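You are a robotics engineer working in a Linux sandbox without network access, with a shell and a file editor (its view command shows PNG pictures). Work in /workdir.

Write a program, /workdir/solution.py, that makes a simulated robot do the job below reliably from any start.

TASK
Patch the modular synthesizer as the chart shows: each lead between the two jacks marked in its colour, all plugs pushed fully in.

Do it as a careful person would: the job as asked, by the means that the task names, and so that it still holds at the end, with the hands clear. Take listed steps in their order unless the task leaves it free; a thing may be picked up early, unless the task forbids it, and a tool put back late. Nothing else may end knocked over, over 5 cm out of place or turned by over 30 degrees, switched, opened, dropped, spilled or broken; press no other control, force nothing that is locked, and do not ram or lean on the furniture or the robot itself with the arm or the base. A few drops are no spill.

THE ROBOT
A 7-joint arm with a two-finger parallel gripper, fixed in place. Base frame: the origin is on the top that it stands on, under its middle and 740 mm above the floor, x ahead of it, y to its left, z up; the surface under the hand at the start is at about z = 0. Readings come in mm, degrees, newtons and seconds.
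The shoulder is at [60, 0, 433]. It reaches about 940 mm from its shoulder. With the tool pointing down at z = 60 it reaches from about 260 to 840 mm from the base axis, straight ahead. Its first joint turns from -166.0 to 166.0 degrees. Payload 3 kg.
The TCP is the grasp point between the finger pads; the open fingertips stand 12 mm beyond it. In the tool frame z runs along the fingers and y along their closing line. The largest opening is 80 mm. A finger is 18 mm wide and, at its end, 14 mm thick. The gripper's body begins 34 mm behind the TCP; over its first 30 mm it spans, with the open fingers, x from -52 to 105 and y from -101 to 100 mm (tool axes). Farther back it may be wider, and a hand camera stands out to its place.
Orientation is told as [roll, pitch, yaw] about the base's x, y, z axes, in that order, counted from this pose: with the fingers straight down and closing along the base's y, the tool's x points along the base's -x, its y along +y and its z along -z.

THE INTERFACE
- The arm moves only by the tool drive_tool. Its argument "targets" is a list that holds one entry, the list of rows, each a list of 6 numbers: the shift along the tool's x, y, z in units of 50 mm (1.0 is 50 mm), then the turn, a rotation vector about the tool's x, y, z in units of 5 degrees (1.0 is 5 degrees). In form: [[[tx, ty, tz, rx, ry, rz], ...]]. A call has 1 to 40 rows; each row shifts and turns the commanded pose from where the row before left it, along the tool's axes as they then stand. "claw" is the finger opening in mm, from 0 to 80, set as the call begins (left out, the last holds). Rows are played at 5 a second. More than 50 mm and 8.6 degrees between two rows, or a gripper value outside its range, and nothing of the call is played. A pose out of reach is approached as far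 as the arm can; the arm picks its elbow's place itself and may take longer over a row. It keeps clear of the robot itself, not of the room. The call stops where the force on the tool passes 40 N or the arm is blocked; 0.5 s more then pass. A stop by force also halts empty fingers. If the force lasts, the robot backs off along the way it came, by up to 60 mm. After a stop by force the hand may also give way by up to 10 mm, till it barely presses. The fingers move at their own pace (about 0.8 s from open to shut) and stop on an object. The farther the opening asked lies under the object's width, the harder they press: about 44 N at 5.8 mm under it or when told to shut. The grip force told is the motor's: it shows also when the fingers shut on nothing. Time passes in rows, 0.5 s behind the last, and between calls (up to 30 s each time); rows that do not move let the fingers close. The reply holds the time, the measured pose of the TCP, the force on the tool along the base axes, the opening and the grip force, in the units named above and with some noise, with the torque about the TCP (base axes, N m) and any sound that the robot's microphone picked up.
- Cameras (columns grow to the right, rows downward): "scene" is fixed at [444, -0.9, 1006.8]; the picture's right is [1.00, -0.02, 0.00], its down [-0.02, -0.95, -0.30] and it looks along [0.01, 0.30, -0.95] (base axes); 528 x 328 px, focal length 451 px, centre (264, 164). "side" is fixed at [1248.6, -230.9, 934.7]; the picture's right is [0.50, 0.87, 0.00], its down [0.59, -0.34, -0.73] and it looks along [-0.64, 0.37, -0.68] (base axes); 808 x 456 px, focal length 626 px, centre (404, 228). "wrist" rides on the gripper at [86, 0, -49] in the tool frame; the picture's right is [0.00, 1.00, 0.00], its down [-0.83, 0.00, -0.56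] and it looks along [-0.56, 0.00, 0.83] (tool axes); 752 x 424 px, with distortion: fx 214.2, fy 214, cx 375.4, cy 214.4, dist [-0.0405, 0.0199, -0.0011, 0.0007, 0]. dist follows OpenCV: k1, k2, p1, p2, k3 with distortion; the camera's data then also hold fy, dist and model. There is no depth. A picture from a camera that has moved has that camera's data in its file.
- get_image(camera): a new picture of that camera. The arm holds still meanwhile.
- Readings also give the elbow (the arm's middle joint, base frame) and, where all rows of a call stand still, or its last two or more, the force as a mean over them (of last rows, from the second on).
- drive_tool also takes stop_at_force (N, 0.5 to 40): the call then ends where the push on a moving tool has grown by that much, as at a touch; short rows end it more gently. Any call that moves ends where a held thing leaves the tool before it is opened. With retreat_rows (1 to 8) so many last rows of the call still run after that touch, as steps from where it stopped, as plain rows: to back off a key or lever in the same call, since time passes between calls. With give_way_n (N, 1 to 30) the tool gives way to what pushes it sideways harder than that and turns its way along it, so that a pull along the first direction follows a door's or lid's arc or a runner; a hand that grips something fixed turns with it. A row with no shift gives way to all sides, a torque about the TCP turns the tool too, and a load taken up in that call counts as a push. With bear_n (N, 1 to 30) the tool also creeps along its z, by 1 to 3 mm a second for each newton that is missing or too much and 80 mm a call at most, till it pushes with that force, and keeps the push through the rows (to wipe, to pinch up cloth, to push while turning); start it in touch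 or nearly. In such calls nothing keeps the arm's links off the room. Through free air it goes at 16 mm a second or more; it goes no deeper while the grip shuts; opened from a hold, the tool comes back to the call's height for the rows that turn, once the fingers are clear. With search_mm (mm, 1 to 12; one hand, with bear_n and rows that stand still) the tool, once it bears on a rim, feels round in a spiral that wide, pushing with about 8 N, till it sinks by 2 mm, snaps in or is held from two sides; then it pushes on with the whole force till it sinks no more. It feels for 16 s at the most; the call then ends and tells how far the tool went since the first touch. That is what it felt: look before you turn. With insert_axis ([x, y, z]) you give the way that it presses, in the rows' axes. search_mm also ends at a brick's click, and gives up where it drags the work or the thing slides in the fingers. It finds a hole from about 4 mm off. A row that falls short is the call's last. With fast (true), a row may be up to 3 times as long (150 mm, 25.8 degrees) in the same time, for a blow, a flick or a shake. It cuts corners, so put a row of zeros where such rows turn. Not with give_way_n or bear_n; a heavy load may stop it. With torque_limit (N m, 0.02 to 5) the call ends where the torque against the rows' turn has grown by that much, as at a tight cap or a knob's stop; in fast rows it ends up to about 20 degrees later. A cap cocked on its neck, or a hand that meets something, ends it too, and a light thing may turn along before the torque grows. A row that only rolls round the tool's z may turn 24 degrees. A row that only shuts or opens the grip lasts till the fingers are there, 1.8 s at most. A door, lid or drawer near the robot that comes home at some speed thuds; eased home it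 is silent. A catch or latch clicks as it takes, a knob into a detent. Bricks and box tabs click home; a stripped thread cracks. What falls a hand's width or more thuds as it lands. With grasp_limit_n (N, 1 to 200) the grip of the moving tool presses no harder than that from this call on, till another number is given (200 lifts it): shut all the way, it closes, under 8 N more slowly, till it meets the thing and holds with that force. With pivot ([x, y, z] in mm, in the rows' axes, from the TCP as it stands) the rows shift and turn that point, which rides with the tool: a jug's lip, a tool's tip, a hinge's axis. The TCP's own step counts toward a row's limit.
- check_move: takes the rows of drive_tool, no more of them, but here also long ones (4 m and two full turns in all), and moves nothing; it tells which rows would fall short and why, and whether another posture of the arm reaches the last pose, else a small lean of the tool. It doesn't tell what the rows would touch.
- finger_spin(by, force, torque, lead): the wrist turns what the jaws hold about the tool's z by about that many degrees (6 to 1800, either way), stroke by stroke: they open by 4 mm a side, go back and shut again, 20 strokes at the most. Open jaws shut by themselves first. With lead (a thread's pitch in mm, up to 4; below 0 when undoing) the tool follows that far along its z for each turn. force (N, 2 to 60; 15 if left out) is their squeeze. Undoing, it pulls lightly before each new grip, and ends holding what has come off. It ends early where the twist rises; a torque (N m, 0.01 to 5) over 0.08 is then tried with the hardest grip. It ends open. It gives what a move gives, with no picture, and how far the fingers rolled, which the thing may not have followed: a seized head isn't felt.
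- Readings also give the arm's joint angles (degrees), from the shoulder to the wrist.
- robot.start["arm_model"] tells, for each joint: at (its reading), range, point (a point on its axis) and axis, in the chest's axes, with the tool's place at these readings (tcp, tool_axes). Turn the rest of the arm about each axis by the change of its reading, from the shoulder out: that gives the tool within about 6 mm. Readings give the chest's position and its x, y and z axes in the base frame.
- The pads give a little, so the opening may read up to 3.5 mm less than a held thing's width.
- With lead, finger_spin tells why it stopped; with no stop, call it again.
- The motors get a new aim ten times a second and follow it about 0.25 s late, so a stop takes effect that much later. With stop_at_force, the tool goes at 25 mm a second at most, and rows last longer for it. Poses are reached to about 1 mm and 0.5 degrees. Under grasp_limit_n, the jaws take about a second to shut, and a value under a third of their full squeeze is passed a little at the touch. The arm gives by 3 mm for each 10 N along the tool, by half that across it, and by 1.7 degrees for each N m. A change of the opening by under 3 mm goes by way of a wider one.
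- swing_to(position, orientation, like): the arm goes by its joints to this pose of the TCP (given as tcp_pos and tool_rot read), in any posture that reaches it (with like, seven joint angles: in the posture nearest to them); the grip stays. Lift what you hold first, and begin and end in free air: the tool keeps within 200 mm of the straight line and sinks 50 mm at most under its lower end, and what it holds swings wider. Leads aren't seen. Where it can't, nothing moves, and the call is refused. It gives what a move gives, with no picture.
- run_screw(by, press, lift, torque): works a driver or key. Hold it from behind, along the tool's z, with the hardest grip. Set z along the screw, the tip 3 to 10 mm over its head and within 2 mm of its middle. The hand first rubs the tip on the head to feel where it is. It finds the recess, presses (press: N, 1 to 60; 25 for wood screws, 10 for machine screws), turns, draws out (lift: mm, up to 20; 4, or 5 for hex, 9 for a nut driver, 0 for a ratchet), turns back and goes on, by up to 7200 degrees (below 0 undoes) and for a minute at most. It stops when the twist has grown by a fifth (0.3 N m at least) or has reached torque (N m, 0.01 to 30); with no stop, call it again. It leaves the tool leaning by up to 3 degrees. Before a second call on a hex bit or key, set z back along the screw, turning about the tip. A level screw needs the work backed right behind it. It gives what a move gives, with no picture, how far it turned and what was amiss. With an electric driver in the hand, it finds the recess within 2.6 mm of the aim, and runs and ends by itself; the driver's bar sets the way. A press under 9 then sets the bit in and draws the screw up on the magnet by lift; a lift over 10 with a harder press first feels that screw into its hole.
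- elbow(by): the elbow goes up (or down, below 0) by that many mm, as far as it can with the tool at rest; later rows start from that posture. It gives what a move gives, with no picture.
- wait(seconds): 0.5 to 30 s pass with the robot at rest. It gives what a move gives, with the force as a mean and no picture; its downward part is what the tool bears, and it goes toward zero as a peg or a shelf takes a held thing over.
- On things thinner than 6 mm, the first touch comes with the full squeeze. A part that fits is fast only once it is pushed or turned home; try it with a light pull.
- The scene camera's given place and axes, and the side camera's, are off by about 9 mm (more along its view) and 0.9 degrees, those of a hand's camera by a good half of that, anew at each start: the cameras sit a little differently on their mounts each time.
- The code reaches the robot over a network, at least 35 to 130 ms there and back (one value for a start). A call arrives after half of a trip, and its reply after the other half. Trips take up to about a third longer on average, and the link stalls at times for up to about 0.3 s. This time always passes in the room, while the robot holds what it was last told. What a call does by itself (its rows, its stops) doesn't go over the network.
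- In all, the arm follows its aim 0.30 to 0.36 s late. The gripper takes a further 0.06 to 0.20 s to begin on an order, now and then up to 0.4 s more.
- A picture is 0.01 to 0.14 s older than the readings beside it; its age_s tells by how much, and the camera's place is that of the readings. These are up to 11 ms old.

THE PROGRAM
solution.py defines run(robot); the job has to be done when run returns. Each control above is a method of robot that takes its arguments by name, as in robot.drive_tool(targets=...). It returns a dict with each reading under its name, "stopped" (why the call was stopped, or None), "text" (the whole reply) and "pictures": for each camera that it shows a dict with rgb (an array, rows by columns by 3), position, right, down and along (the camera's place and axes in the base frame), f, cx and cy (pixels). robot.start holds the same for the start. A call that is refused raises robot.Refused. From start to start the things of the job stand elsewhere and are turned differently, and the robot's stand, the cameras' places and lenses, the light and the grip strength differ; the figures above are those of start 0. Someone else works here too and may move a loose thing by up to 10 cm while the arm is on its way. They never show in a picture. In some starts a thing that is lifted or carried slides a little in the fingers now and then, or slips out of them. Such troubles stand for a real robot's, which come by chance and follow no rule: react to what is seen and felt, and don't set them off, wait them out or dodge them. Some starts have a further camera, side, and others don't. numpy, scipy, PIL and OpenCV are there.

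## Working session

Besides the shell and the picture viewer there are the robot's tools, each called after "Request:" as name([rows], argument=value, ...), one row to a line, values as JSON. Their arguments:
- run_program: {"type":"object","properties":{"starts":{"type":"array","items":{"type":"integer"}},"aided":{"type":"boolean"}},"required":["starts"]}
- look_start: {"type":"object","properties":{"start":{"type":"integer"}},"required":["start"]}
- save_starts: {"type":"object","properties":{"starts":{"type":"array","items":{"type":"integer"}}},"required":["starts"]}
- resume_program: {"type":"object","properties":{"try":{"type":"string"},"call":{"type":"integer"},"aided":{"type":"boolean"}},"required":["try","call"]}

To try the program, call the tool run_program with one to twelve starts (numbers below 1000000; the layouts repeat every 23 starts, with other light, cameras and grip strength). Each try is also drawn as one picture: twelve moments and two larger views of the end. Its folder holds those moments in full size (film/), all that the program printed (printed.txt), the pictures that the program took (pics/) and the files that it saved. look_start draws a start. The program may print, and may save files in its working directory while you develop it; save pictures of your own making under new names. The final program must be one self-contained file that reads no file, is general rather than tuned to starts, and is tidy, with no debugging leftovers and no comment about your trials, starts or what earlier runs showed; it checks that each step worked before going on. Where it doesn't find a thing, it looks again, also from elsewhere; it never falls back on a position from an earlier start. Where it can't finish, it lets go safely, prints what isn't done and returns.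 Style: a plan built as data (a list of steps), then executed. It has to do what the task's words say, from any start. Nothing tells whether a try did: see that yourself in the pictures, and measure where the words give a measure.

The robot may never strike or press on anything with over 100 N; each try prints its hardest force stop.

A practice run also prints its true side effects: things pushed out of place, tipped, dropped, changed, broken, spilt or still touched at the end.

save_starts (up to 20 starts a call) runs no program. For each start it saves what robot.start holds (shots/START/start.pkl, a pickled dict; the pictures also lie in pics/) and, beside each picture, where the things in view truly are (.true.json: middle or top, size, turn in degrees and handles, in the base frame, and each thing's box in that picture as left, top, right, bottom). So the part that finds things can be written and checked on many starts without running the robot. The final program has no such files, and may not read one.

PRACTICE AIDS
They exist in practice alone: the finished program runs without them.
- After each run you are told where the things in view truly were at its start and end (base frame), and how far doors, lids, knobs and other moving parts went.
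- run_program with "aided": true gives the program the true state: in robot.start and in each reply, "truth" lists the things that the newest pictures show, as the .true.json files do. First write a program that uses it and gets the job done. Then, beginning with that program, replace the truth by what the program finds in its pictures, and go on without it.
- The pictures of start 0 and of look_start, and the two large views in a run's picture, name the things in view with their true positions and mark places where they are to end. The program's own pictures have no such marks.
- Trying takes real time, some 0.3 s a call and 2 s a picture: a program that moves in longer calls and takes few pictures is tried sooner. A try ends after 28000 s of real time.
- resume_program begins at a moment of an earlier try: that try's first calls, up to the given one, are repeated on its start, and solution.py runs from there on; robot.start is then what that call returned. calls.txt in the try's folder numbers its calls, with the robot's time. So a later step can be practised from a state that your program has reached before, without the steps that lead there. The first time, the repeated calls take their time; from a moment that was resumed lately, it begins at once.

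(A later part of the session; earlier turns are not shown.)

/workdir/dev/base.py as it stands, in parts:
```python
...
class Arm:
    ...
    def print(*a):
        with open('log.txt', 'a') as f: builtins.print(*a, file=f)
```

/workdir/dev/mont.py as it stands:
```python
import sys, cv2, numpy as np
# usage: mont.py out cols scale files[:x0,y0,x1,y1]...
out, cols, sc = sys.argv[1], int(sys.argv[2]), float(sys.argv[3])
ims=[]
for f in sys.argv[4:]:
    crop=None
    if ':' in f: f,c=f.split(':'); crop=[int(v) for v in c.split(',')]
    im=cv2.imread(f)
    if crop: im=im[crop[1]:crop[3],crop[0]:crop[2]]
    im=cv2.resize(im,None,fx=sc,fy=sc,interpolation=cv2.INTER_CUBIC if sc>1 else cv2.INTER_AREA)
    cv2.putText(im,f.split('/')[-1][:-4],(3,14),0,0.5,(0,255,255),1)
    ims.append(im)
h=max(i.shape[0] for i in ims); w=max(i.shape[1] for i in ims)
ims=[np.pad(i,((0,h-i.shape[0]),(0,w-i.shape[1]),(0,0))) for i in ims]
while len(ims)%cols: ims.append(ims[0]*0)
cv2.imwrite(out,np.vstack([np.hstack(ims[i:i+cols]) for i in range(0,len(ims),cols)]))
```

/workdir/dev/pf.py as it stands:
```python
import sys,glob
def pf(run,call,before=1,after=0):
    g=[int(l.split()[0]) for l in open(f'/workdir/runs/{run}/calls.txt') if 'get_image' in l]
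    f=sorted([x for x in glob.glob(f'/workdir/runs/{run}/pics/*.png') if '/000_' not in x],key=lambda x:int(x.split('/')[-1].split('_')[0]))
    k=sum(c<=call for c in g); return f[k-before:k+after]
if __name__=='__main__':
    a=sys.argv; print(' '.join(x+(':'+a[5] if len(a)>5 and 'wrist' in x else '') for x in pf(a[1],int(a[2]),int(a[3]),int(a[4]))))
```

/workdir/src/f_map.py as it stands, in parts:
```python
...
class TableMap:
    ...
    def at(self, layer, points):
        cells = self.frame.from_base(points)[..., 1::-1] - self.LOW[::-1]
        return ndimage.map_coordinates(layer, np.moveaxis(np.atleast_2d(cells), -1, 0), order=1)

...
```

```bash
cd /workdir; cat > dev/lg.sh <<'EOF'
#!/bin/bash
# brief log
grep -v 'est-true\|taken at.*width [789]\|in hand: match 0.[89]\|in hand: match 1\|peck 0.0 0.0.*depth \([789]\|10\)\|push rock 0.*snap\|gap/match\|^  local\|^  spot\|^  track\|^  untw\|^   ->\|^== plug\|^  side\|^patch\|^calib\|^== [cfrm][ieh]\|^== [pts][aeh]\|^== free' /workdir/runs/$1/log.txt | sed -E 's/\[(-?[0-9.]+, ){6}-?[0-9.]+\]//; s/ +/ /g; s/, /,/g; s/ litter 6//; s/call=/c/; s/\. / /g' | cut -c1-${2:-130}
EOF
for s in 16 7 10 18; do echo "#### $s"; dev/lg.sh 020_start$s; done
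```

```text
#### 16
yellow open [0,2] [([-88,-162,4],36,-1),([-120,-186,3],37,-3)] t=50 c39 map01
 grasp yellow plug [ -93 -157 4.] turn 180 tilt 46
 pull at [-147 -91 0.] from z 96,130 35
 heard thud call 49
 TROUBLE the cord did not come out from under the case (stopped in row 35: the held thing left the tool; the commanded pose is now
 synth moved [12.6 4.5 -5.7] 0.79
yellow open [0,2] [([-167,-179,5],9,2)] t=102 c61 map02
 TROUBLE the lead cannot be taken anywhere t=102 c61
yellow open [0,2] [([-165,-183,5],12,3)] t=145 c73 map03
 TROUBLE the lead cannot be taken anywhere t=145 c73
yellow open [0,2] [([-165,-185,4],13,-2)] t=188 c85 map04
 TROUBLE the lead cannot be taken anywhere t=188 c85
yellow open [0,2] [([-165,-185,5],13,1)] t=225 c97 map05
 TROUBLE the lead cannot be taken anywhere t=225 c97
ABORTED
END [] t=225 c98 cpu 116
#### 7
green open [5,7] [([79,-180,4],8,-1),([119,-174,4],8,2)] t=48 c39 map01
 grasp green plug [ 77 -166 4.] turn 0 tilt 0
 pull at [ 65 -91 0.] from z 90,232 -0
 TROUBLE the robot refused a move (it found no way there; nothing moved) t=88 c51
 TROUBLE in let_go the robot refused a move (it found no way there; nothing moved)
 synth moved [ 7.5 -1.1 2.8] 0.54
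green open [5,7] [([100,-118,6],60,-1),([35,-102,6],83,0)] t=143 c72 map02
order [5,7,1,4,3,6,0,2]
green open [5,7] [([100,-118,5],60,-2),([36,-102,5],83,1)] t=149 c78 map03
 grasp green plug [ 95 -115 6.] turn 160 tilt 46
green open [5,7] [([345,-257,7],124,3),([84,-261,6],-126,-1)] t=197 c103 map04
green open [7] [([69,-301,7],17,4)] t=253 c139 map05
 peck 0.0 0.0 [-0.4 -0 0.8] depth 2.2 [-1.1 -0.3 0 ]
 peck -1.8 0.0 [-0 0.5 -0.1] depth 8.4 [-2.5 -0.9 3.9]
blue open [1,4] [([173,-286,3],-31,-1),([139,-265,4],-31,0)] t=310 c180 map06
 TROUBLE the robot refused a move (it found no way there; nothing moved) t=335 c199
blue open [1,4] [([-3,-211,6],-168,-14),([357,-293,4],97,0)] t=369 c221 map07
 leaning skew 9 44.0
 leaning skew 9 44.0
 TROUBLE the robot refused a move (it found no way there; nothing moved) t=396 c238
 TROUBLE in let_go the robot refused a move (it found no way there; nothing moved)
blue open [1,4] [([171,-299,5],35,1),([150,-246,4],78,-3)] t=460 c261 map08
blue open [4] [([-68,-237,5],92,-13)] t=530 c307 map09
 grasp blue plug [ -83 -238 9.] turn 180 tilt 18
blue open [4] [([-64,-359,5],-33,1)] t=564 c326 map10
red open [3,6] [([-283,-16,6],-18,-2),([-334,1,6],-22,0)] t=612 c362 map11
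 grasp red plug [-332 8 6.] turn -20 tilt 35
 TROUBLE the robot refused a move (it found no way there; nothing moved) t=632 c373
 TROUBLE in let_go the robot refused a move (it found no way there; nothing moved)
red open [3,6] [([-270,70,6],-50,-1),([-275,83,5],-3,-14)] t=691 c394 map12
 leaning skew 9 44.0
 leaning skew 9 44.0
 peck 0.0 0.0 [-0.5 -0.3 -0.6] depth 1.2 [ 0.5 -1 1.3]
 peck -1.8 0.0 [ 0.6 -0.1 0 ] depth 7.9 [0.9 0.9 3.1]
red open [6] [([71,-218,6],25,-1)] t=766 c443 map13
yellow open [0,2] [([-226,-144,5],23,0),([-190,-127,5],23,-1)] t=814 c478 map14
 grasp yellow plug [-196 -114 5.] turn 160 tilt -12
 no way True [246 3.2 14.1] 50 -12 [349.3 126.9 300 ] 50 0 
 TROUBLE there is no clear way to a pose t=835 c485
ABORTED
END [1,3,4,5,6,7] t=835 c486 cpu 26
#### 10
red open [3,6] [([-143,-260,5],-3,0),([-183,-258,5],-3,1)] t=50 c39 map01
 grasp red plug [-143 -246 5.] turn -20 tilt 46
 pull at [-165 -87 2.] from z 169,241 46
red open [3,6] [([-2,-295,5],-138,-16),([395,-347,3],79,-1)] t=118 c67 map02
order [3,6,0,1,2,4,5,7]
red open [3,6] [([-2,-295,5],-139,-11),([394,-346,5],79,0)] t=125 c73 map03
 leaning skew -9 44.0
red open [6] [([3,-284,5],-25,-2)] t=181 c109 map04
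yellow open [0,2] [([-171,-170,5],16,-1),([-209,-181,4],17,0)] t=232 c146 map05
 grasp yellow cord [-264 -27 0.] turn 0 tilt 0
 taken at [1 0.8 0.2] z 12.5 width 2.5
 TROUBLE the robot refused a move (it found no way there; nothing moved) t=258 c157
 TROUBLE in let_go the robot refused a move (it found no way there; nothing moved)
yellow open [0,2] [([-188,-144,5],-49,-1)] t=323 c179 map06
 grasp yellow plug [-177 -134 6.] turn 160 tilt -12
 pull at [-159 -89 2.] from z 73,375 -12
yellow open [0,2] [([0,-291,4],-152,0),([330,-330,4],69,-2)] t=397 c208 map07
 leaning skew -9 44.0
blue open [1,4] [([319,-140,5],25,-3),([291,-163,6],23,-2)] t=452 c243 map08
 peck 0.0 0.0 [0 0 0.9] depth 1.7 [-0.4 1.3 1.2]
 peck -1.8 0.0 [-0.3 -0.6 0.2] depth 8.2 [ 0.2 -0.7 3.7]
yellow open [2] [([-75,-149,7],-18,4)] t=526 c291 map09
 grasp yellow cord [-136 -128 0.] turn 215 tilt 0
 taken at [-0.6 0.5 0.1] z 12.4 width 2.5
 heard thud call 306
yellow open [2] [([45,-238,5],-53,-1)] t=562 c310 map10
 grasp yellow plug [ 57 -229 6.] turn 0 tilt 0
 no way False [405.5 -18.4 57.6] 294 0 [444.5 -43.6 216.4] 174 28 
yellow open [2] [([27,-325,6],-36,0)] t=605 c333 map11
 push rock 0 depth 17.9 [ 1.6 -1.3 18.1] 
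blue open [4] [([-43,-26,59],-125,5)] t=673 c376 map12
 UNPLUG 1
 heard pop call 387
 TROUBLE the robot refused a move (it found no way there; nothing moved) t=702 c392
 TROUBLE in let_go the robot refused a move (it found no way there; nothing moved)
blue open [1,4] [([-46,-130,8],-22,-1),([112,-155,3],57,-5)] t=760 c413 map13
 grasp blue plug [ 100 -148 5.] turn 180 tilt 46
 taken at [0.4 0.2 3.6] z 18.7 width 0.0
 TROUBLE the fingers missed the lead t=773 c419
blue open [1,4] [([-43,-132,7],-20,-2)] t=786 c431 map14
 grasp blue plug [ -38 -118 8.] turn 20 tilt 0 litter inf
 pull at [-24 -92 2.] from z 47,264 0
 TROUBLE the robot refused a move (it found no way there; nothing moved) t=824 c443
 TROUBLE in let_go the robot refused a move (it found no way there; nothing moved)
 full survey
blue open [1,4] [] t=897 c479 map15
 TROUBLE the lead cannot be taken anywhere t=897 c479
ABORTED
END [0,2,3,6] t=897 c480 cpu 86
#### 18
yellow open [0,2] [([-138,-171,6],-18,0),([-175,-158,7],-18,3)] t=47 c39 map01
 RAKE [-155 -176 15.] -8 49 -93.49335434171309
 raked 15.369777343852679 stopped in row 6: the force on the tool changed by as much as was asked; the commanded pose now lies on 
yellow open [0,2] [([-133,-173,7],-13,4),([-176,-158,6],-17,7)] t=86 c63 map02
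 RAKE [-156 -176 15.] -8 49 -93.49335434171309
 raked 21.089379194713747 stopped in row 7: the force on the tool changed by as much as was asked; the commanded pose now lies on 
yellow open [0,2] [([-129,-174,6],-11,2),([-175,-158,6],-18,2)] t=119 c83 map03
 RAKE [-152 -176 15.] -8 40 -101.49335434171309
 raked 20.186348427910197 stopped in row 6: the force on the tool changed by as much as was asked; the commanded pose now lies on 
yellow open [0,2] [([-121,-176,7],-7,3),([-176,-159,6],-18,4)] t=152 c108 map04
 RAKE [-138 -158 15.] -8 49 -117.49335434171309
 raked 12.186274366351734 stopped in row 5: the force on the tool changed by as much as was asked; the commanded pose now lies on 
yellow open [0,2] [([-118,-176,7],-7,4),([-175,-158,7],-18,4)] t=175 c125 map05
 grasp yellow plug [-117 -162 7.] turn 228 tilt 46
 pull at [-108 -91 0.] from z 83,43 46
 synth moved [16.3 8.1 -7.6] 0.67
FAILED free the yellow lead from under the case it keeps lying badly
order [0,1,2,3,6,5,7,4]
yellow open [0,2] [([-9,-232,4],-68,0),([327,-262,4],50,-1)] t=246 c153 map06
 peck 0.0 0.0 [ 0.5 -0.3 -0.5] depth 1.7 [ 0.4 -0.3 0.8]
 peck -1.8 0.0 [-0.4 0.2 -0.9] depth 8.5 [0.1 0.9 3.1]
blue open [1,4] [([329,-173,5],7,-6),([290,-178,5],7,-2)] t=305 c194 map07
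yellow open [2] [([22,-216,5],74,-13)] t=371 c241 map08
 grasp yellow plug [ 9 -213 9.] turn 0 tilt 0
 TROUBLE the robot refused a move (it found no way there; nothing moved) t=389 c250
 TROUBLE in let_go the robot refused a move (it found no way there; nothing moved)
yellow open [2] [([34,-212,4],90,-14)] t=419 c266 map09
 grasp yellow plug [ 20 -212 9.] turn 0 tilt 0
yellow open [2] [([-11,-279,6],46,-1)] t=462 c288 map10
 grasp yellow plug [ -22 -269 6.] turn 180 tilt 18
yellow open [2] [([-33,-344,5],53,-1)] t=493 c309 map11
 grasp yellow plug [ -45 -336 6.] turn 180 tilt 18
yellow open [2] [([45,-320,5],70,-3)] t=525 c328 map12
 grasp yellow plug [ 31 -315 6.] turn 0 tilt 0
yellow open [2] [([104,-267,4],87,-3)] t=565 c347 map13
 grasp yellow plug [ 89 -267 5.] turn 0 tilt 0
yellow open [2] [([-15,-231,4],30,-2)] t=606 c369 map14
 leaning skew -9 44.0
 leaning skew -9 40.0
 TROUBLE the arm fell short of a pose t=622 c382
FAILED plug the yellow lead into jack 3 the arm fell short of a pose
red open [3,6] [([-260,-31,5],12,1),([-299,-39,4],12,-1)] t=632 c391 map15
 peck 0.0 0.0 [ 0.3 -0.2 -0.5] depth 1.2 [ 0.8 -0.8 1.7]
 peck -1.8 0.0 [-0.4 -0.1 -0.4] depth 1.1 [-0.3 -0.4 0.6]
 peck 1.8 0.0 [ 0.8 0.4 -0.4] depth 2.5 [-0.9 1 1.2]
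 peck 3.6 0.0 [-0.8 0.1 -0.2] depth 1.3 [1.6 1.2 1.3]
 peck 2.7 1.4 [ 0.6 -0.4 0.2] depth 7.6 [0.2 4.3 3.2]
red open [6] [([-233,5,8],-45,4)] t=700 c442 map16
 grasp red plug [-218 21 7.] turn 160 tilt 46
 taken at [0.5 0.7 0.2] z 15.3 width 15.0
 TROUBLE the fingers missed the lead t=716 c449
red open [6] [([-237,9,7],-50,6)] t=733 c461 map17
 grasp red plug [-226 19 6.] turn 160 tilt 46
red open [6] [([155,-295,6],41,2)] t=782 c484 map18
 leaning skew -9 44.0
 leaning skew -9 44.0
 peck 0.0 0.0 [-0.1 0 -0.1] depth 0.2 [-0.8 0 2.2]
 peck -1.8 0.0 [ 0.4 -0.2 0.4] depth 0.2 [-0.6 -0.4 1.9]
 peck 1.8 0.0 [ 0 -0.1 -0.3] depth 7.4 [-0.5 -1.9 2.7]
green open [5,7] [([282,-75,5],23,0),([245,-90,7],22,-4)] t=840 c527 map19
 leaning skew -9 44.0
 leaning skew -9 44.0
green open [7] [([134,-192,8],31,-3)] t=904 c571 map20
 NO local False 0.44
 peck 0.0 0.0 [ 0.1 0.5 -0.2] depth 4.5 [-0.7 -1.1 0.4]
 peck -1.8 0.0 [ 0.3 -0 0.2] depth 4.8 [-0.4 0 0.7]
 peck 1.8 0.0 [ 0.3 -0.1 -0.5] depth 2.1 [0 0 1.9]
 peck 3.6 0.0 [ 0.2 -0.1 -0.2] depth 2.6 [0.1 0.3 0.3]
 peck -3.6 0.0 [-0.7 -0.1 0.2] depth 2.5 [ 2.9 -0.5 1.8]
 peck -0.9 1.4 [-0.1 0 -0.8] depth 3.4 [-0.1 0.1 -0.4]
 peck 0.9 1.4 [ 0.3 0.3 -0.2] depth 4.7 [ 0 -0.1 0.4]
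 peck 2.7 1.4 [-0 -0.5 0.2] depth 6.4 [ 0.3 -0.2 1.1]
 push rock 0 depth 8.9 [ 0.8 -0.6 2.4] 
 push rock 0 depth 18.5 [ 3.3 0.3 11.8] 
 in hand: match 0.18 tip moved [-4.3 -1.2] 8.4
 TROUBLE the plug has shifted in the fingers t=998 c635
 taut 1.0645427969984222 [1.4 0.4 1.9]
green open [7] [([236,-286,5],69,0)] t=1028 c654 map21
 leaning skew -27 44.0
 leaning skew -27 44.0
 NO local False 0.38
 NO local False 0.47
 NO local False 0.00
 TROUBLE the synthesizer is not where it was t=1067 c688
ABORTED
END [0,1,3,5,6] t=1067 c689 cpu 87
```

```bash
cd /workdir && grep -h -A1 untwist runs/020_start{7,10,18}/log.txt | grep -v '^--' | cut -c1-110 | sed 's/TROUBLE.*refused.*/REFUSED/' | paste - - | sed 's/  */ /g' | head -40; grep -H INSPECT runs/020*/log.txt | cut -c14-; grep -c untwist runs/020*/log.txt | tr '\n' ' '
```

```text
 untwist [ 441.9 -156.5 580.5] [101.7, 38.0, -139.4, 122.0, 23.6, 88.9, -97.0]	 REFUSED
 untwist [ 442.8 -157.8 579.6] [102.2, 38.1, -139.6, 122.5, 23.5, 87.9, -96.9]	 REFUSED
 untwist [440.4 -98. 215.6] [57.4, 35.3, -70.5, 135.6, 33.8, 68.0, -26.4]	 -> [-8.4, 0.5, -6.1, 157.6, 0.7, 21.9, -0.6] None
 untwist [ 483.1 -330.7 578.7] [-134.7, 19.6, 108.1, 101.2, -18.6, 85.6, -39.9]	 REFUSED
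 untwist [ 483.3 -331.1 579.8] [-135.5, 19.4, 108.8, 101.4, -18.3, 85.0, -40.1]	 -> [-40.0, -4.5, 2.0, 101.9, 0.1, 82.5, -54.2] None
 untwist [395.8 -57.5 159.7] [-95.2, 31.0, 56.9, 160.0, -80.9, 10.6, -8.2]	 REFUSED
 untwist [ 375.4 -368.6 580.7] [-141.8, 45.2, 119.3, 108.7, -38.4, 96.0, -64.5]	 REFUSED
 untwist [ 399.3 -180.9 216.8] [-103.6, 38.5, 74.0, 136.7, -37.2, 69.9, 29.3]	 -> [-35.8, -0.8, 7.8, 159.1, 0.6, 21.7, -0.5] None
 untwist [324. 199.8 581.4] [-98.1, 49.5, 151.1, 132.8, -21.2, 92.5, 56.9]	 REFUSED
 untwist [324.9 198.8 580.5] [-97.4, 49.6, 150.9, 132.8, -22.1, 92.8, 57.3]	 REFUSED
 untwist [324.7 280.3 216.8] [-73.8, -20.3, 121.8, 138.2, 18.7, 61.4, -15.0]	 -> [33.6, -0.7, 13.1, 158.8, 0.9, 22.0, -0.8] None
 untwist [271.3 165.4 215.7] [-31.5, -15.8, 74.3, 160.1, 18.8, 54.9, -14.6]	 -> [11.3, -9.5, 30.7, 168.8, 14.2, 20.1, -9.4] None
 untwist [193.6 285.2 580.2] [-56.1, 59.1, 145.9, 133.5, -29.0, 99.4, -184.6]	 REFUSED
 untwist [193.3 286.4 580.9] [-55.8, 59.0, 145.8, 133.3, -29.1, 99.4, -184.5]	 REFUSED
 untwist [135.2 317.6 217. ] [-2.6, 12.6, 76.9, 149.9, -14.4, 56.6, 11.7]	 -> [48.5, -10.0, 32.5, 168.7, 15.2, 20.7, -10.4] None
 untwist [405.5 -18.4 57.6] [12.1, 40.2, -26.8, 139.7, -100.4, -17.3, -22.4]	 -> [-1.7, 0.3, -1.2, 165.4, 0.0, 14.3, -117.4] None
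 untwist [325.5 114.1 215.2] [-95.1, 4.9, 117.1, 157.1, -5.4, 53.1, 4.4]	 -> [-5.7, -9.5, 33.3, 168.7, 14.8, 20.1, -9.8] None
 untwist [326.5 205.1 581. ] [-100.1, 47.3, 152.3, 132.3, -19.9, 91.5, -32.4]	 REFUSED
 untwist [325.2 204.8 579.3] [-96.3, 49.1, 150.2, 132.4, -21.9, 92.4, -30.0]	 REFUSED
 untwist [365.5 218.3 580. ] [-92.0, 44.1, 144.2, 127.3, -24.2, 90.8, -24.0]	 REFUSED
 untwist [366.7 217.5 580.7] [-92.1, 44.1, 144.1, 127.2, -24.3, 90.9, -24.2]	 REFUSED
 untwist [ 25. -281.4 12.4] [-120.1, 43.2, 7.5, 141.5, -130.6, 6.9, -51.0]	 REFUSED
 untwist [ 22.9 -297.4 175.9] [-52.1, 24.8, -56.2, 147.4, -130.3, -27.1, -39.4]	 REFUSED
 untwist [ 24.2 -293.6 12.2] [-134.4, 44.9, 17.8, 143.5, -119.1, 14.3, -85.4]	 -> [-65.3, -2.8, -33.7, 169.1, -6.7, 13.2, -176.1] None
 untwist [ -37.6 -357.8 12.4] [-129.7, 44.5, 9.4, 136.4, -92.6, 6.4, -111.2]	 -> [-104.0, 3.0, -1.2, 161.3, -0.6, 15.7, -185.6] None
 untwist [297.5 25.4 215.1] [-58.2, -24.3, 72.7, 164.6, 28.2, 57.1, -21.6]	 -> [-20.4, -9.4, 30.7, 168.9, 14.4, 19.8, -9.7] None
 untwist [281.4 -73.6 15. ] [-18.6, 45.2, 17.0, 156.7, -117.9, 65.3, 16.8]	 -> [-17.2, -2.4, -1.3, 169.3, -1.5, 13.0, -120.9] None
t1/log.txt:INSPECT {0: [0.7, 0.7, 1.2, 0.8], 1: [1.2, 0.8, 1.1, 1.0], 2: [0.0, 0.2, 0.9, 0.7], 3: [0.1, 0.6, 0.9, 0.6], 4: [1.4, 0.7, 2.8, 2.4], 5: [-0.6, 0.4, 0.5], 6: [1.4, 1.2, 1.0, 1.6], 7: [1.1, 1.1, 1.3, 1.4]}
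t17/log.txt:INSPECT {0: [1.0, 0.8, 0.8, 0.7], 1: [1.5, 1.2, 1.1, 0.8], 2: [-0.1, 0.1, 0.4, 0.1], 3: [0.8, 0.9, 1.1, 1.4], 4: [1.5, 0.9, 1.0, 0.6], 5: [0.7, 0.8, 0.2, -1.8], 6: [1.5, 1.3, 1.2, 0.8], 7: [1.2, 1.4, 1.5, 1.3]}
t20/log.txt:INSPECT {0: [0.7, 0.9, 0.8], 1: [1.7, 1.3, 1.2, -1.0], 2: [0.1, -0.4, -1.0, -1.3], 3: [0.2, 0.3, 0.0, -1.1], 4: [2.0, 0.5, -0.3], 5: [-0.3, 0.5, 0.3, 0.8], 6: [1.5, 1.3, 0.6, 0.7], 7: [3.3, 3.0, 2.7, 3.1]}
t3/log.txt:INSPECT {0: [0.7, 0.8, 0.8, 0.7], 1: [1.4, 1.1, 1.0, 0.9], 2: [0.1, 0.0, 0.7, 0.8], 3: [-0.6, 0.2, 0.2, 0.5], 4: [1.2, 0.8, 0.7, 0.8], 5: [1.1, 0.9, 0.9, 0.8], 6: [1.5, 1.4, 1.4, 1.3], 7: [1.2, 1.1, 1.7, 1.7]}
runs/020_start1/log.txt:2 runs/020_start10/log.txt:9 runs/020_start16/log.txt:1 runs/020_start17/log.txt:3 runs/020_start18/log.txt:6 runs/020_start20/log.txt:14 runs/020_start3/log.txt:5 runs/020_start7/log.txt:12 
```

```bash
cd /workdir && grep -A14 'map11' runs/020_start10/log.txt | cut -c1-130; echo; grep -A14 'green open \[7\]' runs/020_start20/log.txt | tail -15 | cut -c1-130; echo; grep -A12 'map20' runs/020_start18/log.txt | cut -c1-130
```

```text
yellow open [2] [([27, -325, 6], -36, 0)] t=605 call=333 map11
    [close] est-true [ 0.1 -0.   0.5] tilt est 90.7 true 90
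  taken at [-0.1  0.5 -0.8] z 15.0 width 8.8
  side 4 clear 4.6 bend -24
  local [0.  0.  0.4] 0.68
  in hand: match 0.94 tip moved [ 0.2 -0.7] 8.8
    [held] est-true [ 0.9 -1.  -0. ] tilt est 0.1 true 0
  peck 0.0 0.0 [-0.2 -0.1 -0.1] depth 8.4 [0.3 0.8 4.2]
  push rock 0 depth 17.9  [ 1.6 -1.3 18.1] [-32.3, 64.6, 34.0, 154.7, -33.7, -27.7, -72.7]
  in hand: match 0.94 tip moved [-6.6 -0.2] 8.3
    [held] est-true [ 0.4 -1.2  0.3] tilt est 0.4 true 0
  peck 0.0 0.0 [ 0.2 -0.2  0.2] depth 7.9 [-1.4  0.7  5.1]
  push rock 0 depth 12.8 snap [-1.7 -0.9  3.4] [-31.9, 64.7, 33.9, 154.7, -32.9, -28.3, -73.2]
  gap/match 2.0/0.88
    [in] est-true [ 0.5  0.5 -2.3] tilt est 0.0 true 1

green open [7] [([153, -287, 5], 64, 0)] t=1061 call=645 map20
  leaning skew -18 44.0
    [close] est-true [-0.  -0.7  0.2] tilt est 91.5 true 91
  leaning skew -18 44.0
  taken at [-0.2 -1.  -0.3] z 15.1 width 8.6
  side 4 clear 2.7 bend -23
  NO local False 0.38
  side 4 clear 2.7 bend -23
  local [-0.9  0.   0.2] 0.64
  in hand: match 0.82 tip moved [ 0.1 -1.4] 8.5
    [held] est-true [-0.2 -1.  -0.2] tilt est 0.6 true 1
  peck 0.0 0.0 [ 0.9 -0.5  0.2] depth 8.1 [ 3.3 -2.2  3.5]
  push rock 0 depth 12.7  [ 0.1 -1.9  0.9] [-93.9, 68.6, 42.4, 158.1, -12.8, -24.8, -95.4]
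  push rock 0 depth 14.5  [-0.8 -2.   2.3] [-93.4, 68.8, 42.0, 158.0, -12.8, -25.7, -95.1]
  push rock 3 depth 16.5  [-0.8 -2.2 20.9] [-90.2, 66.4, 42.0, 157.9, -10.6, -26.3, -93.6]

green open [7] [([134, -192, 8], 31, -3)] t=904 call=571 map20
    [close] est-true [-0.5  0.1  0.6] tilt est 78.6 true 76
  taken at [ 0.1  0.3 -1.5] z 18.7 width 7.8
  side 0 clear 6.7 bend 5
  NO local False 0.44
  side 0 clear 6.7 bend 5
  local [ 1.3  0.  -1.5] 0.78
  in hand: match 0.90 tip moved [-0.9  0.6] 8.3
    [held] est-true [-4.5  0.4 -0.7] tilt est 1.3 true 12
  peck 0.0 0.0 [ 0.1  0.5 -0.2] depth 4.5 [-0.7 -1.1  0.4]
  peck -1.8 0.0 [ 0.3 -0.   0.2] depth 4.8 [-0.4  0.   0.7]
  peck 1.8 0.0 [ 0.3 -0.1 -0.5] depth 2.1 [0.  0.  1.9]
  peck 3.6 0.0 [ 0.2 -0.1 -0.2] depth 2.6 [0.1 0.3 0.3]
```

```bash
cd /workdir && tail -75 runs/020_start20/log.txt | grep -v gap/m | tail -32 | sed -E 's/\[(-?[0-9.]+, ){6}-?[0-9.]+\]//' | cut -c1-110; grep -n get_image runs/020_start10/calls.txt | awk -F: '$1>335 && $1<378' | tr '\n' ' '; python3 dev/pf.py 020_start10 372 5 0; ls runs/020_start20/pics/*.png | sort -V | tail -14 | xargs -n1 basename | tr '\n' ' '
```

```text
  push rock 0 depth 11.0  [ 1.9 -0.1  2.4] 
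  push rock 0 depth 10.9  [1.5 1.5 1.2] 
  push rock 3 depth 11.5  [-0.7  0.4  0.7] 
  push rock -6 depth 10.5  [1.8 0.5 1. ] 
  push rock 9 depth 11.9  [ 1.3 -0.4  1.5] 
  push rock -12 depth 10.9  [-1.2  0.6  2.8] 
  in hand: match 0.92 tip moved [-0.4 -0.1] 8.6
    [held] est-true [ 0.5 -0.2  0.9] tilt est 1.1 true 1
  peck 0.0 0.0 [ 0.3 -0.5  0.4] depth 8.0 [-0.1 -0.5  5.6]
  push rock 0 depth 10.8  [0.3 1.  2.1] 
  push rock 0 depth 10.8  [0.7 1.  2.1] 
  push rock 3 depth 11.1  [2.  1.  0.8] 
  push rock -6 depth 10.3  [ 0.7 -0.4  2. ] 
  push rock 9 depth 11.4  [ 0.2 -0.8  1.1] 
  push rock -12 depth 10.2  [1.3 1.1 1.1] 
    [in] est-true [ 0.1 -0.3 -3.3] tilt est 0.0 true 1
== check the plugs
  local [-0.9 -0.2  0.3] 0.66
  local [-0.6  0.2 -0. ] 0.73
  local [-0.5  0.2  0. ] 0.72
  local [-0.2  0.3  0. ] 0.64
INSPECT {0: [0.7, 0.9, 0.8], 1: [1.7, 1.3, 1.2, -1.0], 2: [0.1, -0.4, -1.0, -1.3], 3: [0.2, 0.3, 0.0, -1.1], 4
  side 4 clear 4.9 bend -23
  NO local False 0.38
  side 4 clear 4.9 bend -23
  local [-0.9  0.1 -0.2] 0.68
  taken at [ 0.   0.2 -0.3] z 73.8 width 8.6
  push rock 0 depth 15.2  [0.4 0.5 1.6] 
== patch what is left
== patch what is still left
== take the hand clear
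END [0, 1, 2, 3, 4, 5, 6, 7] t=1245 call=759 cpu 39
338:338 610.9 s get_image 351:351 629.5 s get_image 359:359 646.4 s get_image 365:365 661.4 s get_image 368:368 665.2 s get_image 371:371 670.6 s get_image 374:374 673.0 s get_image /workdir/runs/020_start10/pics/396_wrist.png /workdir/runs/020_start10/pics/404_wrist.png /workdir/runs/020_start10/pics/411_side.png /workdir/runs/020_start10/pics/414_wrist.png /workdir/runs/020_start10/pics/417_wrist.png
706_wrist.png 719_wrist.png 726_wrist.png 738_wrist.png 762_wrist.png 778_side.png 781_wrist.png 784_wrist.png 787_wrist.png 790_wrist.png 793_wrist.png 799_wrist.png 806_wrist.png 811_side.png 
```

```bash
cd /workdir && P=runs/020_start10/pics; Q=runs/020_start20/pics; C=:180,80,580,424; python3 dev/mont.py v/a.png 3 1.2 $P/396_wrist.png$C $P/404_wrist.png$C $P/414_wrist.png$C $Q/726_wrist.png$C $Q/762_wrist.png$C $Q/781_wrist.png$C; grep -A22 'green open \[7\].*map20' runs/020_start20/log.txt | grep 'hand\|held'
```

```text
  in hand: match 0.82 tip moved [ 0.1 -1.4] 8.5
    [held] est-true [-0.2 -1.  -0.2] tilt est 0.6 true 1
  in hand: match 0.91 tip moved [-4.8  0.1] 8.6
    [held] est-true [ 0.6 -1.2  0.7] tilt est 3.2 true 1
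```

View /workdir/v/a.png

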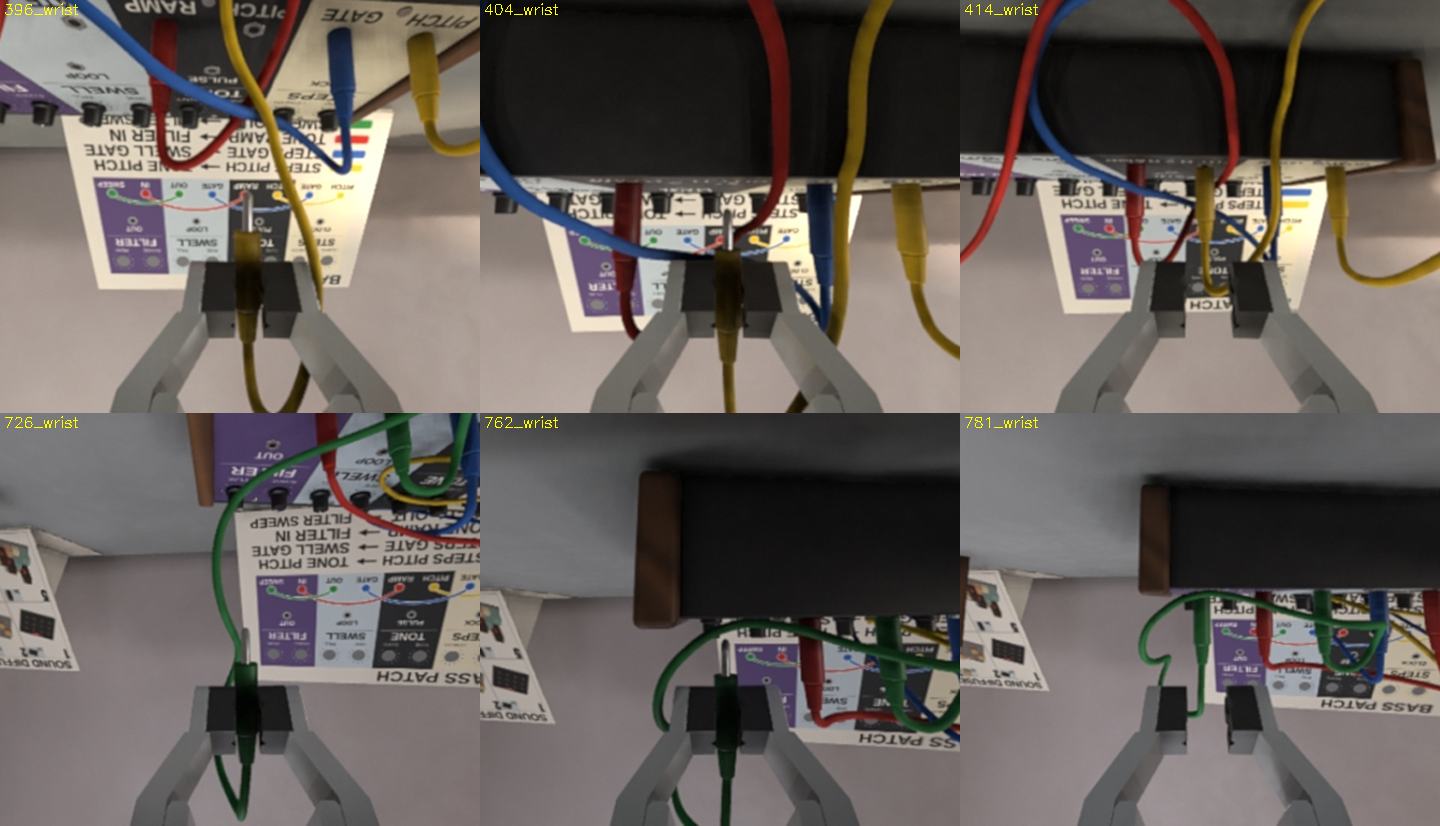

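```bash
cd /workdir && cat > dev/st.py <<'EOF'
import re,sys,glob
rows=[]
for f in sorted(sum((glob.glob(f'/workdir/runs/{r}*/log.txt') for r in sys.argv[1:]),[])):
    name='';push=[];gap=None;pecks=0
    for l in open(f):
        if l.startswith('== plug'): w=l.split(); name=w[3][0]+str(int(w[-1])-1)
        if l.startswith('  peck'): pecks+=1
        if m:=re.match(r'  push.*depth ([\d.]+) (\S*) *\[(.*?)\]',l): push.append('%s%s/%.0f'%(m[1],'s' if 'snap' in m[2] else '',float(m[3].split()[2])))
        if m:=re.match(r'  gap/match (\S+)/(\S+)',l): gap=m[1]+('' if float(m[2])>0.7 else '?'+m[2])
        if m:=re.match(r'    \[in\] est-true \[(.*?)\]',l):
            rows.append((name,f.split('/')[-2].split('start')[1],pecks,push[-1] if push else '',len(push),gap,-float(m[1].split()[2]))); push=[]; pecks=0
for n in sorted({r[0] for r in rows},key=lambda n:n[1]):
    print(n,' | '.join('%s %s g%s t%.1f'%(r[1],r[3]+('*%d'%r[4] if r[4]>1 else ''),r[5],r[6]) for r in rows if r[0]==n))
print(len(rows),'pecks',[sum(r[2]==k for r in rows) for k in range(1,8)])
EOF
python3 dev/st.py 020
```

```text
y0 1 17.4s/2 g0.8 t0.8 | 10 19.1s/16 g0.2 t0.5 | 17 14.8s/-1 g0.2 t-0.2 | 18 15.4s/0 g-0.1 t-0.4 | 20 14.7s/1 g0.1 t0.2 | 3 15.7s/1 g-0.0 t0.1
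b1 1 19.2s/14 g0.3 t0.5 | 10 19.6s/16 g0.9 t0.4 | 17 14.7s/1 g1.1 t0.3 | 18 14.9s/2 g1.0 t0.3 | 20 14.5s/0 g0.1 t0.3 | 3 14.7s/1 g0.7 t0.1 | 7 18.1s/22 g0.9 t1.1
y2 1 18.3s/18 g0.4 t0.3 | 10 12.8s/3*2 g2.0 t2.3 | 17 15.0s/1 g0.3 t0.2 | 20 15.8s/21 g0.6 t0.5 | 3 14.5s/-0 g0.4 t0.3
r3 1 17.9s/20 g0.5 t0.7 | 10 18.9s/15 g0.3 t0.5 | 17 14.2s/1 g0.2 t0.0 | 18 15.1s/3 g0.1 t0.3 | 20 16.6s/21 g0.9 t0.9 | 3 14.3s/2 g0.1 t0.4 | 7 14.8s/1 g0.3 t0.3
b4 1 19.0s/13 g-0.5 t-0.3 | 17 14.7s/1 g0.2 t0.1 | 20 15.4s/2 g0.9 t0.9 | 3 14.2s/2 g1.0 t0.7 | 7 15.7s/2 g-0.2 t0.1
g5 1 16.6s/17 g0.2 t-0.1 | 17 15.0s/-0 g0.4 t0.2 | 18 14.5s/2 g1.4 t1.0 | 20 16.1s/21 g0.8 t0.8 | 3 14.6s/1 g0.9 t0.7 | 7 15.1s/1 g0.3 t0.3
r6 1 14.7s/2*2 g0.2 t-0.4 | 10 19.4s/15 g1.0 t1.0 | 17 15.2s/-0 g0.9 t0.3 | 18 13.9s/1 g1.5 t1.4 | 20 14.8s/0 g0.8 t0.4 | 3 14.4s/1 g1.5 t0.8 | 7 15.2s/1 g0.5 t0.2
g7 1 18.1s/14 g-0.4 t-0.5 | 17 14.8s/1 g1.1 t0.3 | 20 15.1s/22 g0.4 t0.7 | 20 10.2/1*15 g0.3 t3.3 | 3 14.1s/0 g1.5 t1.0 | 7 15.1s/20 g-0.2 t-0.0
49 pecks [28, 10, 6, 0, 4, 0, 0]
```

```bash
cd /workdir && grep -A8 map01 runs/020_start16/log.txt | cut -c1-420; grep -A8 map14 runs/020_start7/log.txt | cut -c1-200; sed -n 43,52p runs/020_start16/calls.txt; ls runs/020_start16/film; python3 dev/mont.py v/a.png 3 0.8 runs/020_start16/map01.png runs/020_start7/map14.png runs/020_start10/map12.png $(python3 dev/pf.py 020_start16 51 1 0) $(python3 dev/pf.py 020_start7 487 1 0) $(python3 dev/pf.py 020_start10 376 1 0)
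```

```text
yellow open [0, 2] [([-88, -162, 4], 36, -1), ([-120, -186, 3], 37, -3)] t=50 call=39 map01
  untwist [ 266.6 -128.8  215.3] [73.3, 58.6, -90.7, 159.9, 55.4, 80.0, -44.1]
   -> [-54.3, -9.1, 25.7, 168.9, 11.8, 19.7, -8.2] None
  grasp yellow plug [ -93. -157.    4.] turn 180 tilt 46 litter 6
  taken at [ 0.1  0.2 -0.1] z 15.0 width 8.0
  pull at [-147.  -91.    0.] from z 96, 130 35
   heard thud call 49
  TROUBLE the cord did not come out from under the case (stopped in row 35: the held thing left the tool; the commanded pose is now the measured one) [-46.5, -37.3, -3.9, 159.0, -1.3, 93.3, 1.4] t=89 call=49
  synth moved [12.6  4.5 -5.7] 0.79
yellow open [0, 2] [([-226, -144, 5], 23, 0), ([-190, -127, 5], 23, -1)] t=814 call=478 map14
  untwist [271.3 165.4 215.7] [-31.5, -15.8, 74.3, 160.1, 18.8, 54.9, -14.6]
   -> [11.3, -9.5, 30.7, 168.8, 14.2, 20.1, -9.4] None
  grasp yellow plug [-196. -114.    5.] turn 160 tilt -12 litter 6
  taken at [-0.6 -0.8  0.2] z 14.1 width 8.3
  track [[341.0, -207.0], [172.0, -297.0], [-0.0, -210.0]] cost 0
   no way True [246.    3.2  14.1] 50 -12 [349.3 126.9 300. ] 50 0 [-84.1, -64.3, 143.8, 159.1, 119.6, 43.8, 72.9]
  TROUBLE there is no clear way to a pose [-84.1, -64.3, 143.8, 159.1, 119.6, 43.8, 72.9] t=835 call=485
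ABORTED
43 56.9 s check_move
44 62.8 s drive_tool
45 66.8 s drive_tool
46 68.8 s drive_tool
47 70.8 s drive_tool
48 81.6 s drive_tool
49 89.2 s drive_tool
50 89.3 s get_image
51 91.3 s drive_tool
52 93.4 s drive_tool
00_0s.png
01_15s.png
02_30s.png
03_43s.png
04_56s.png
05_69s.png
06_89s.png
07_102s.png
08_139s.png
09_185s.png
10_225s.png
11_248s.png
```

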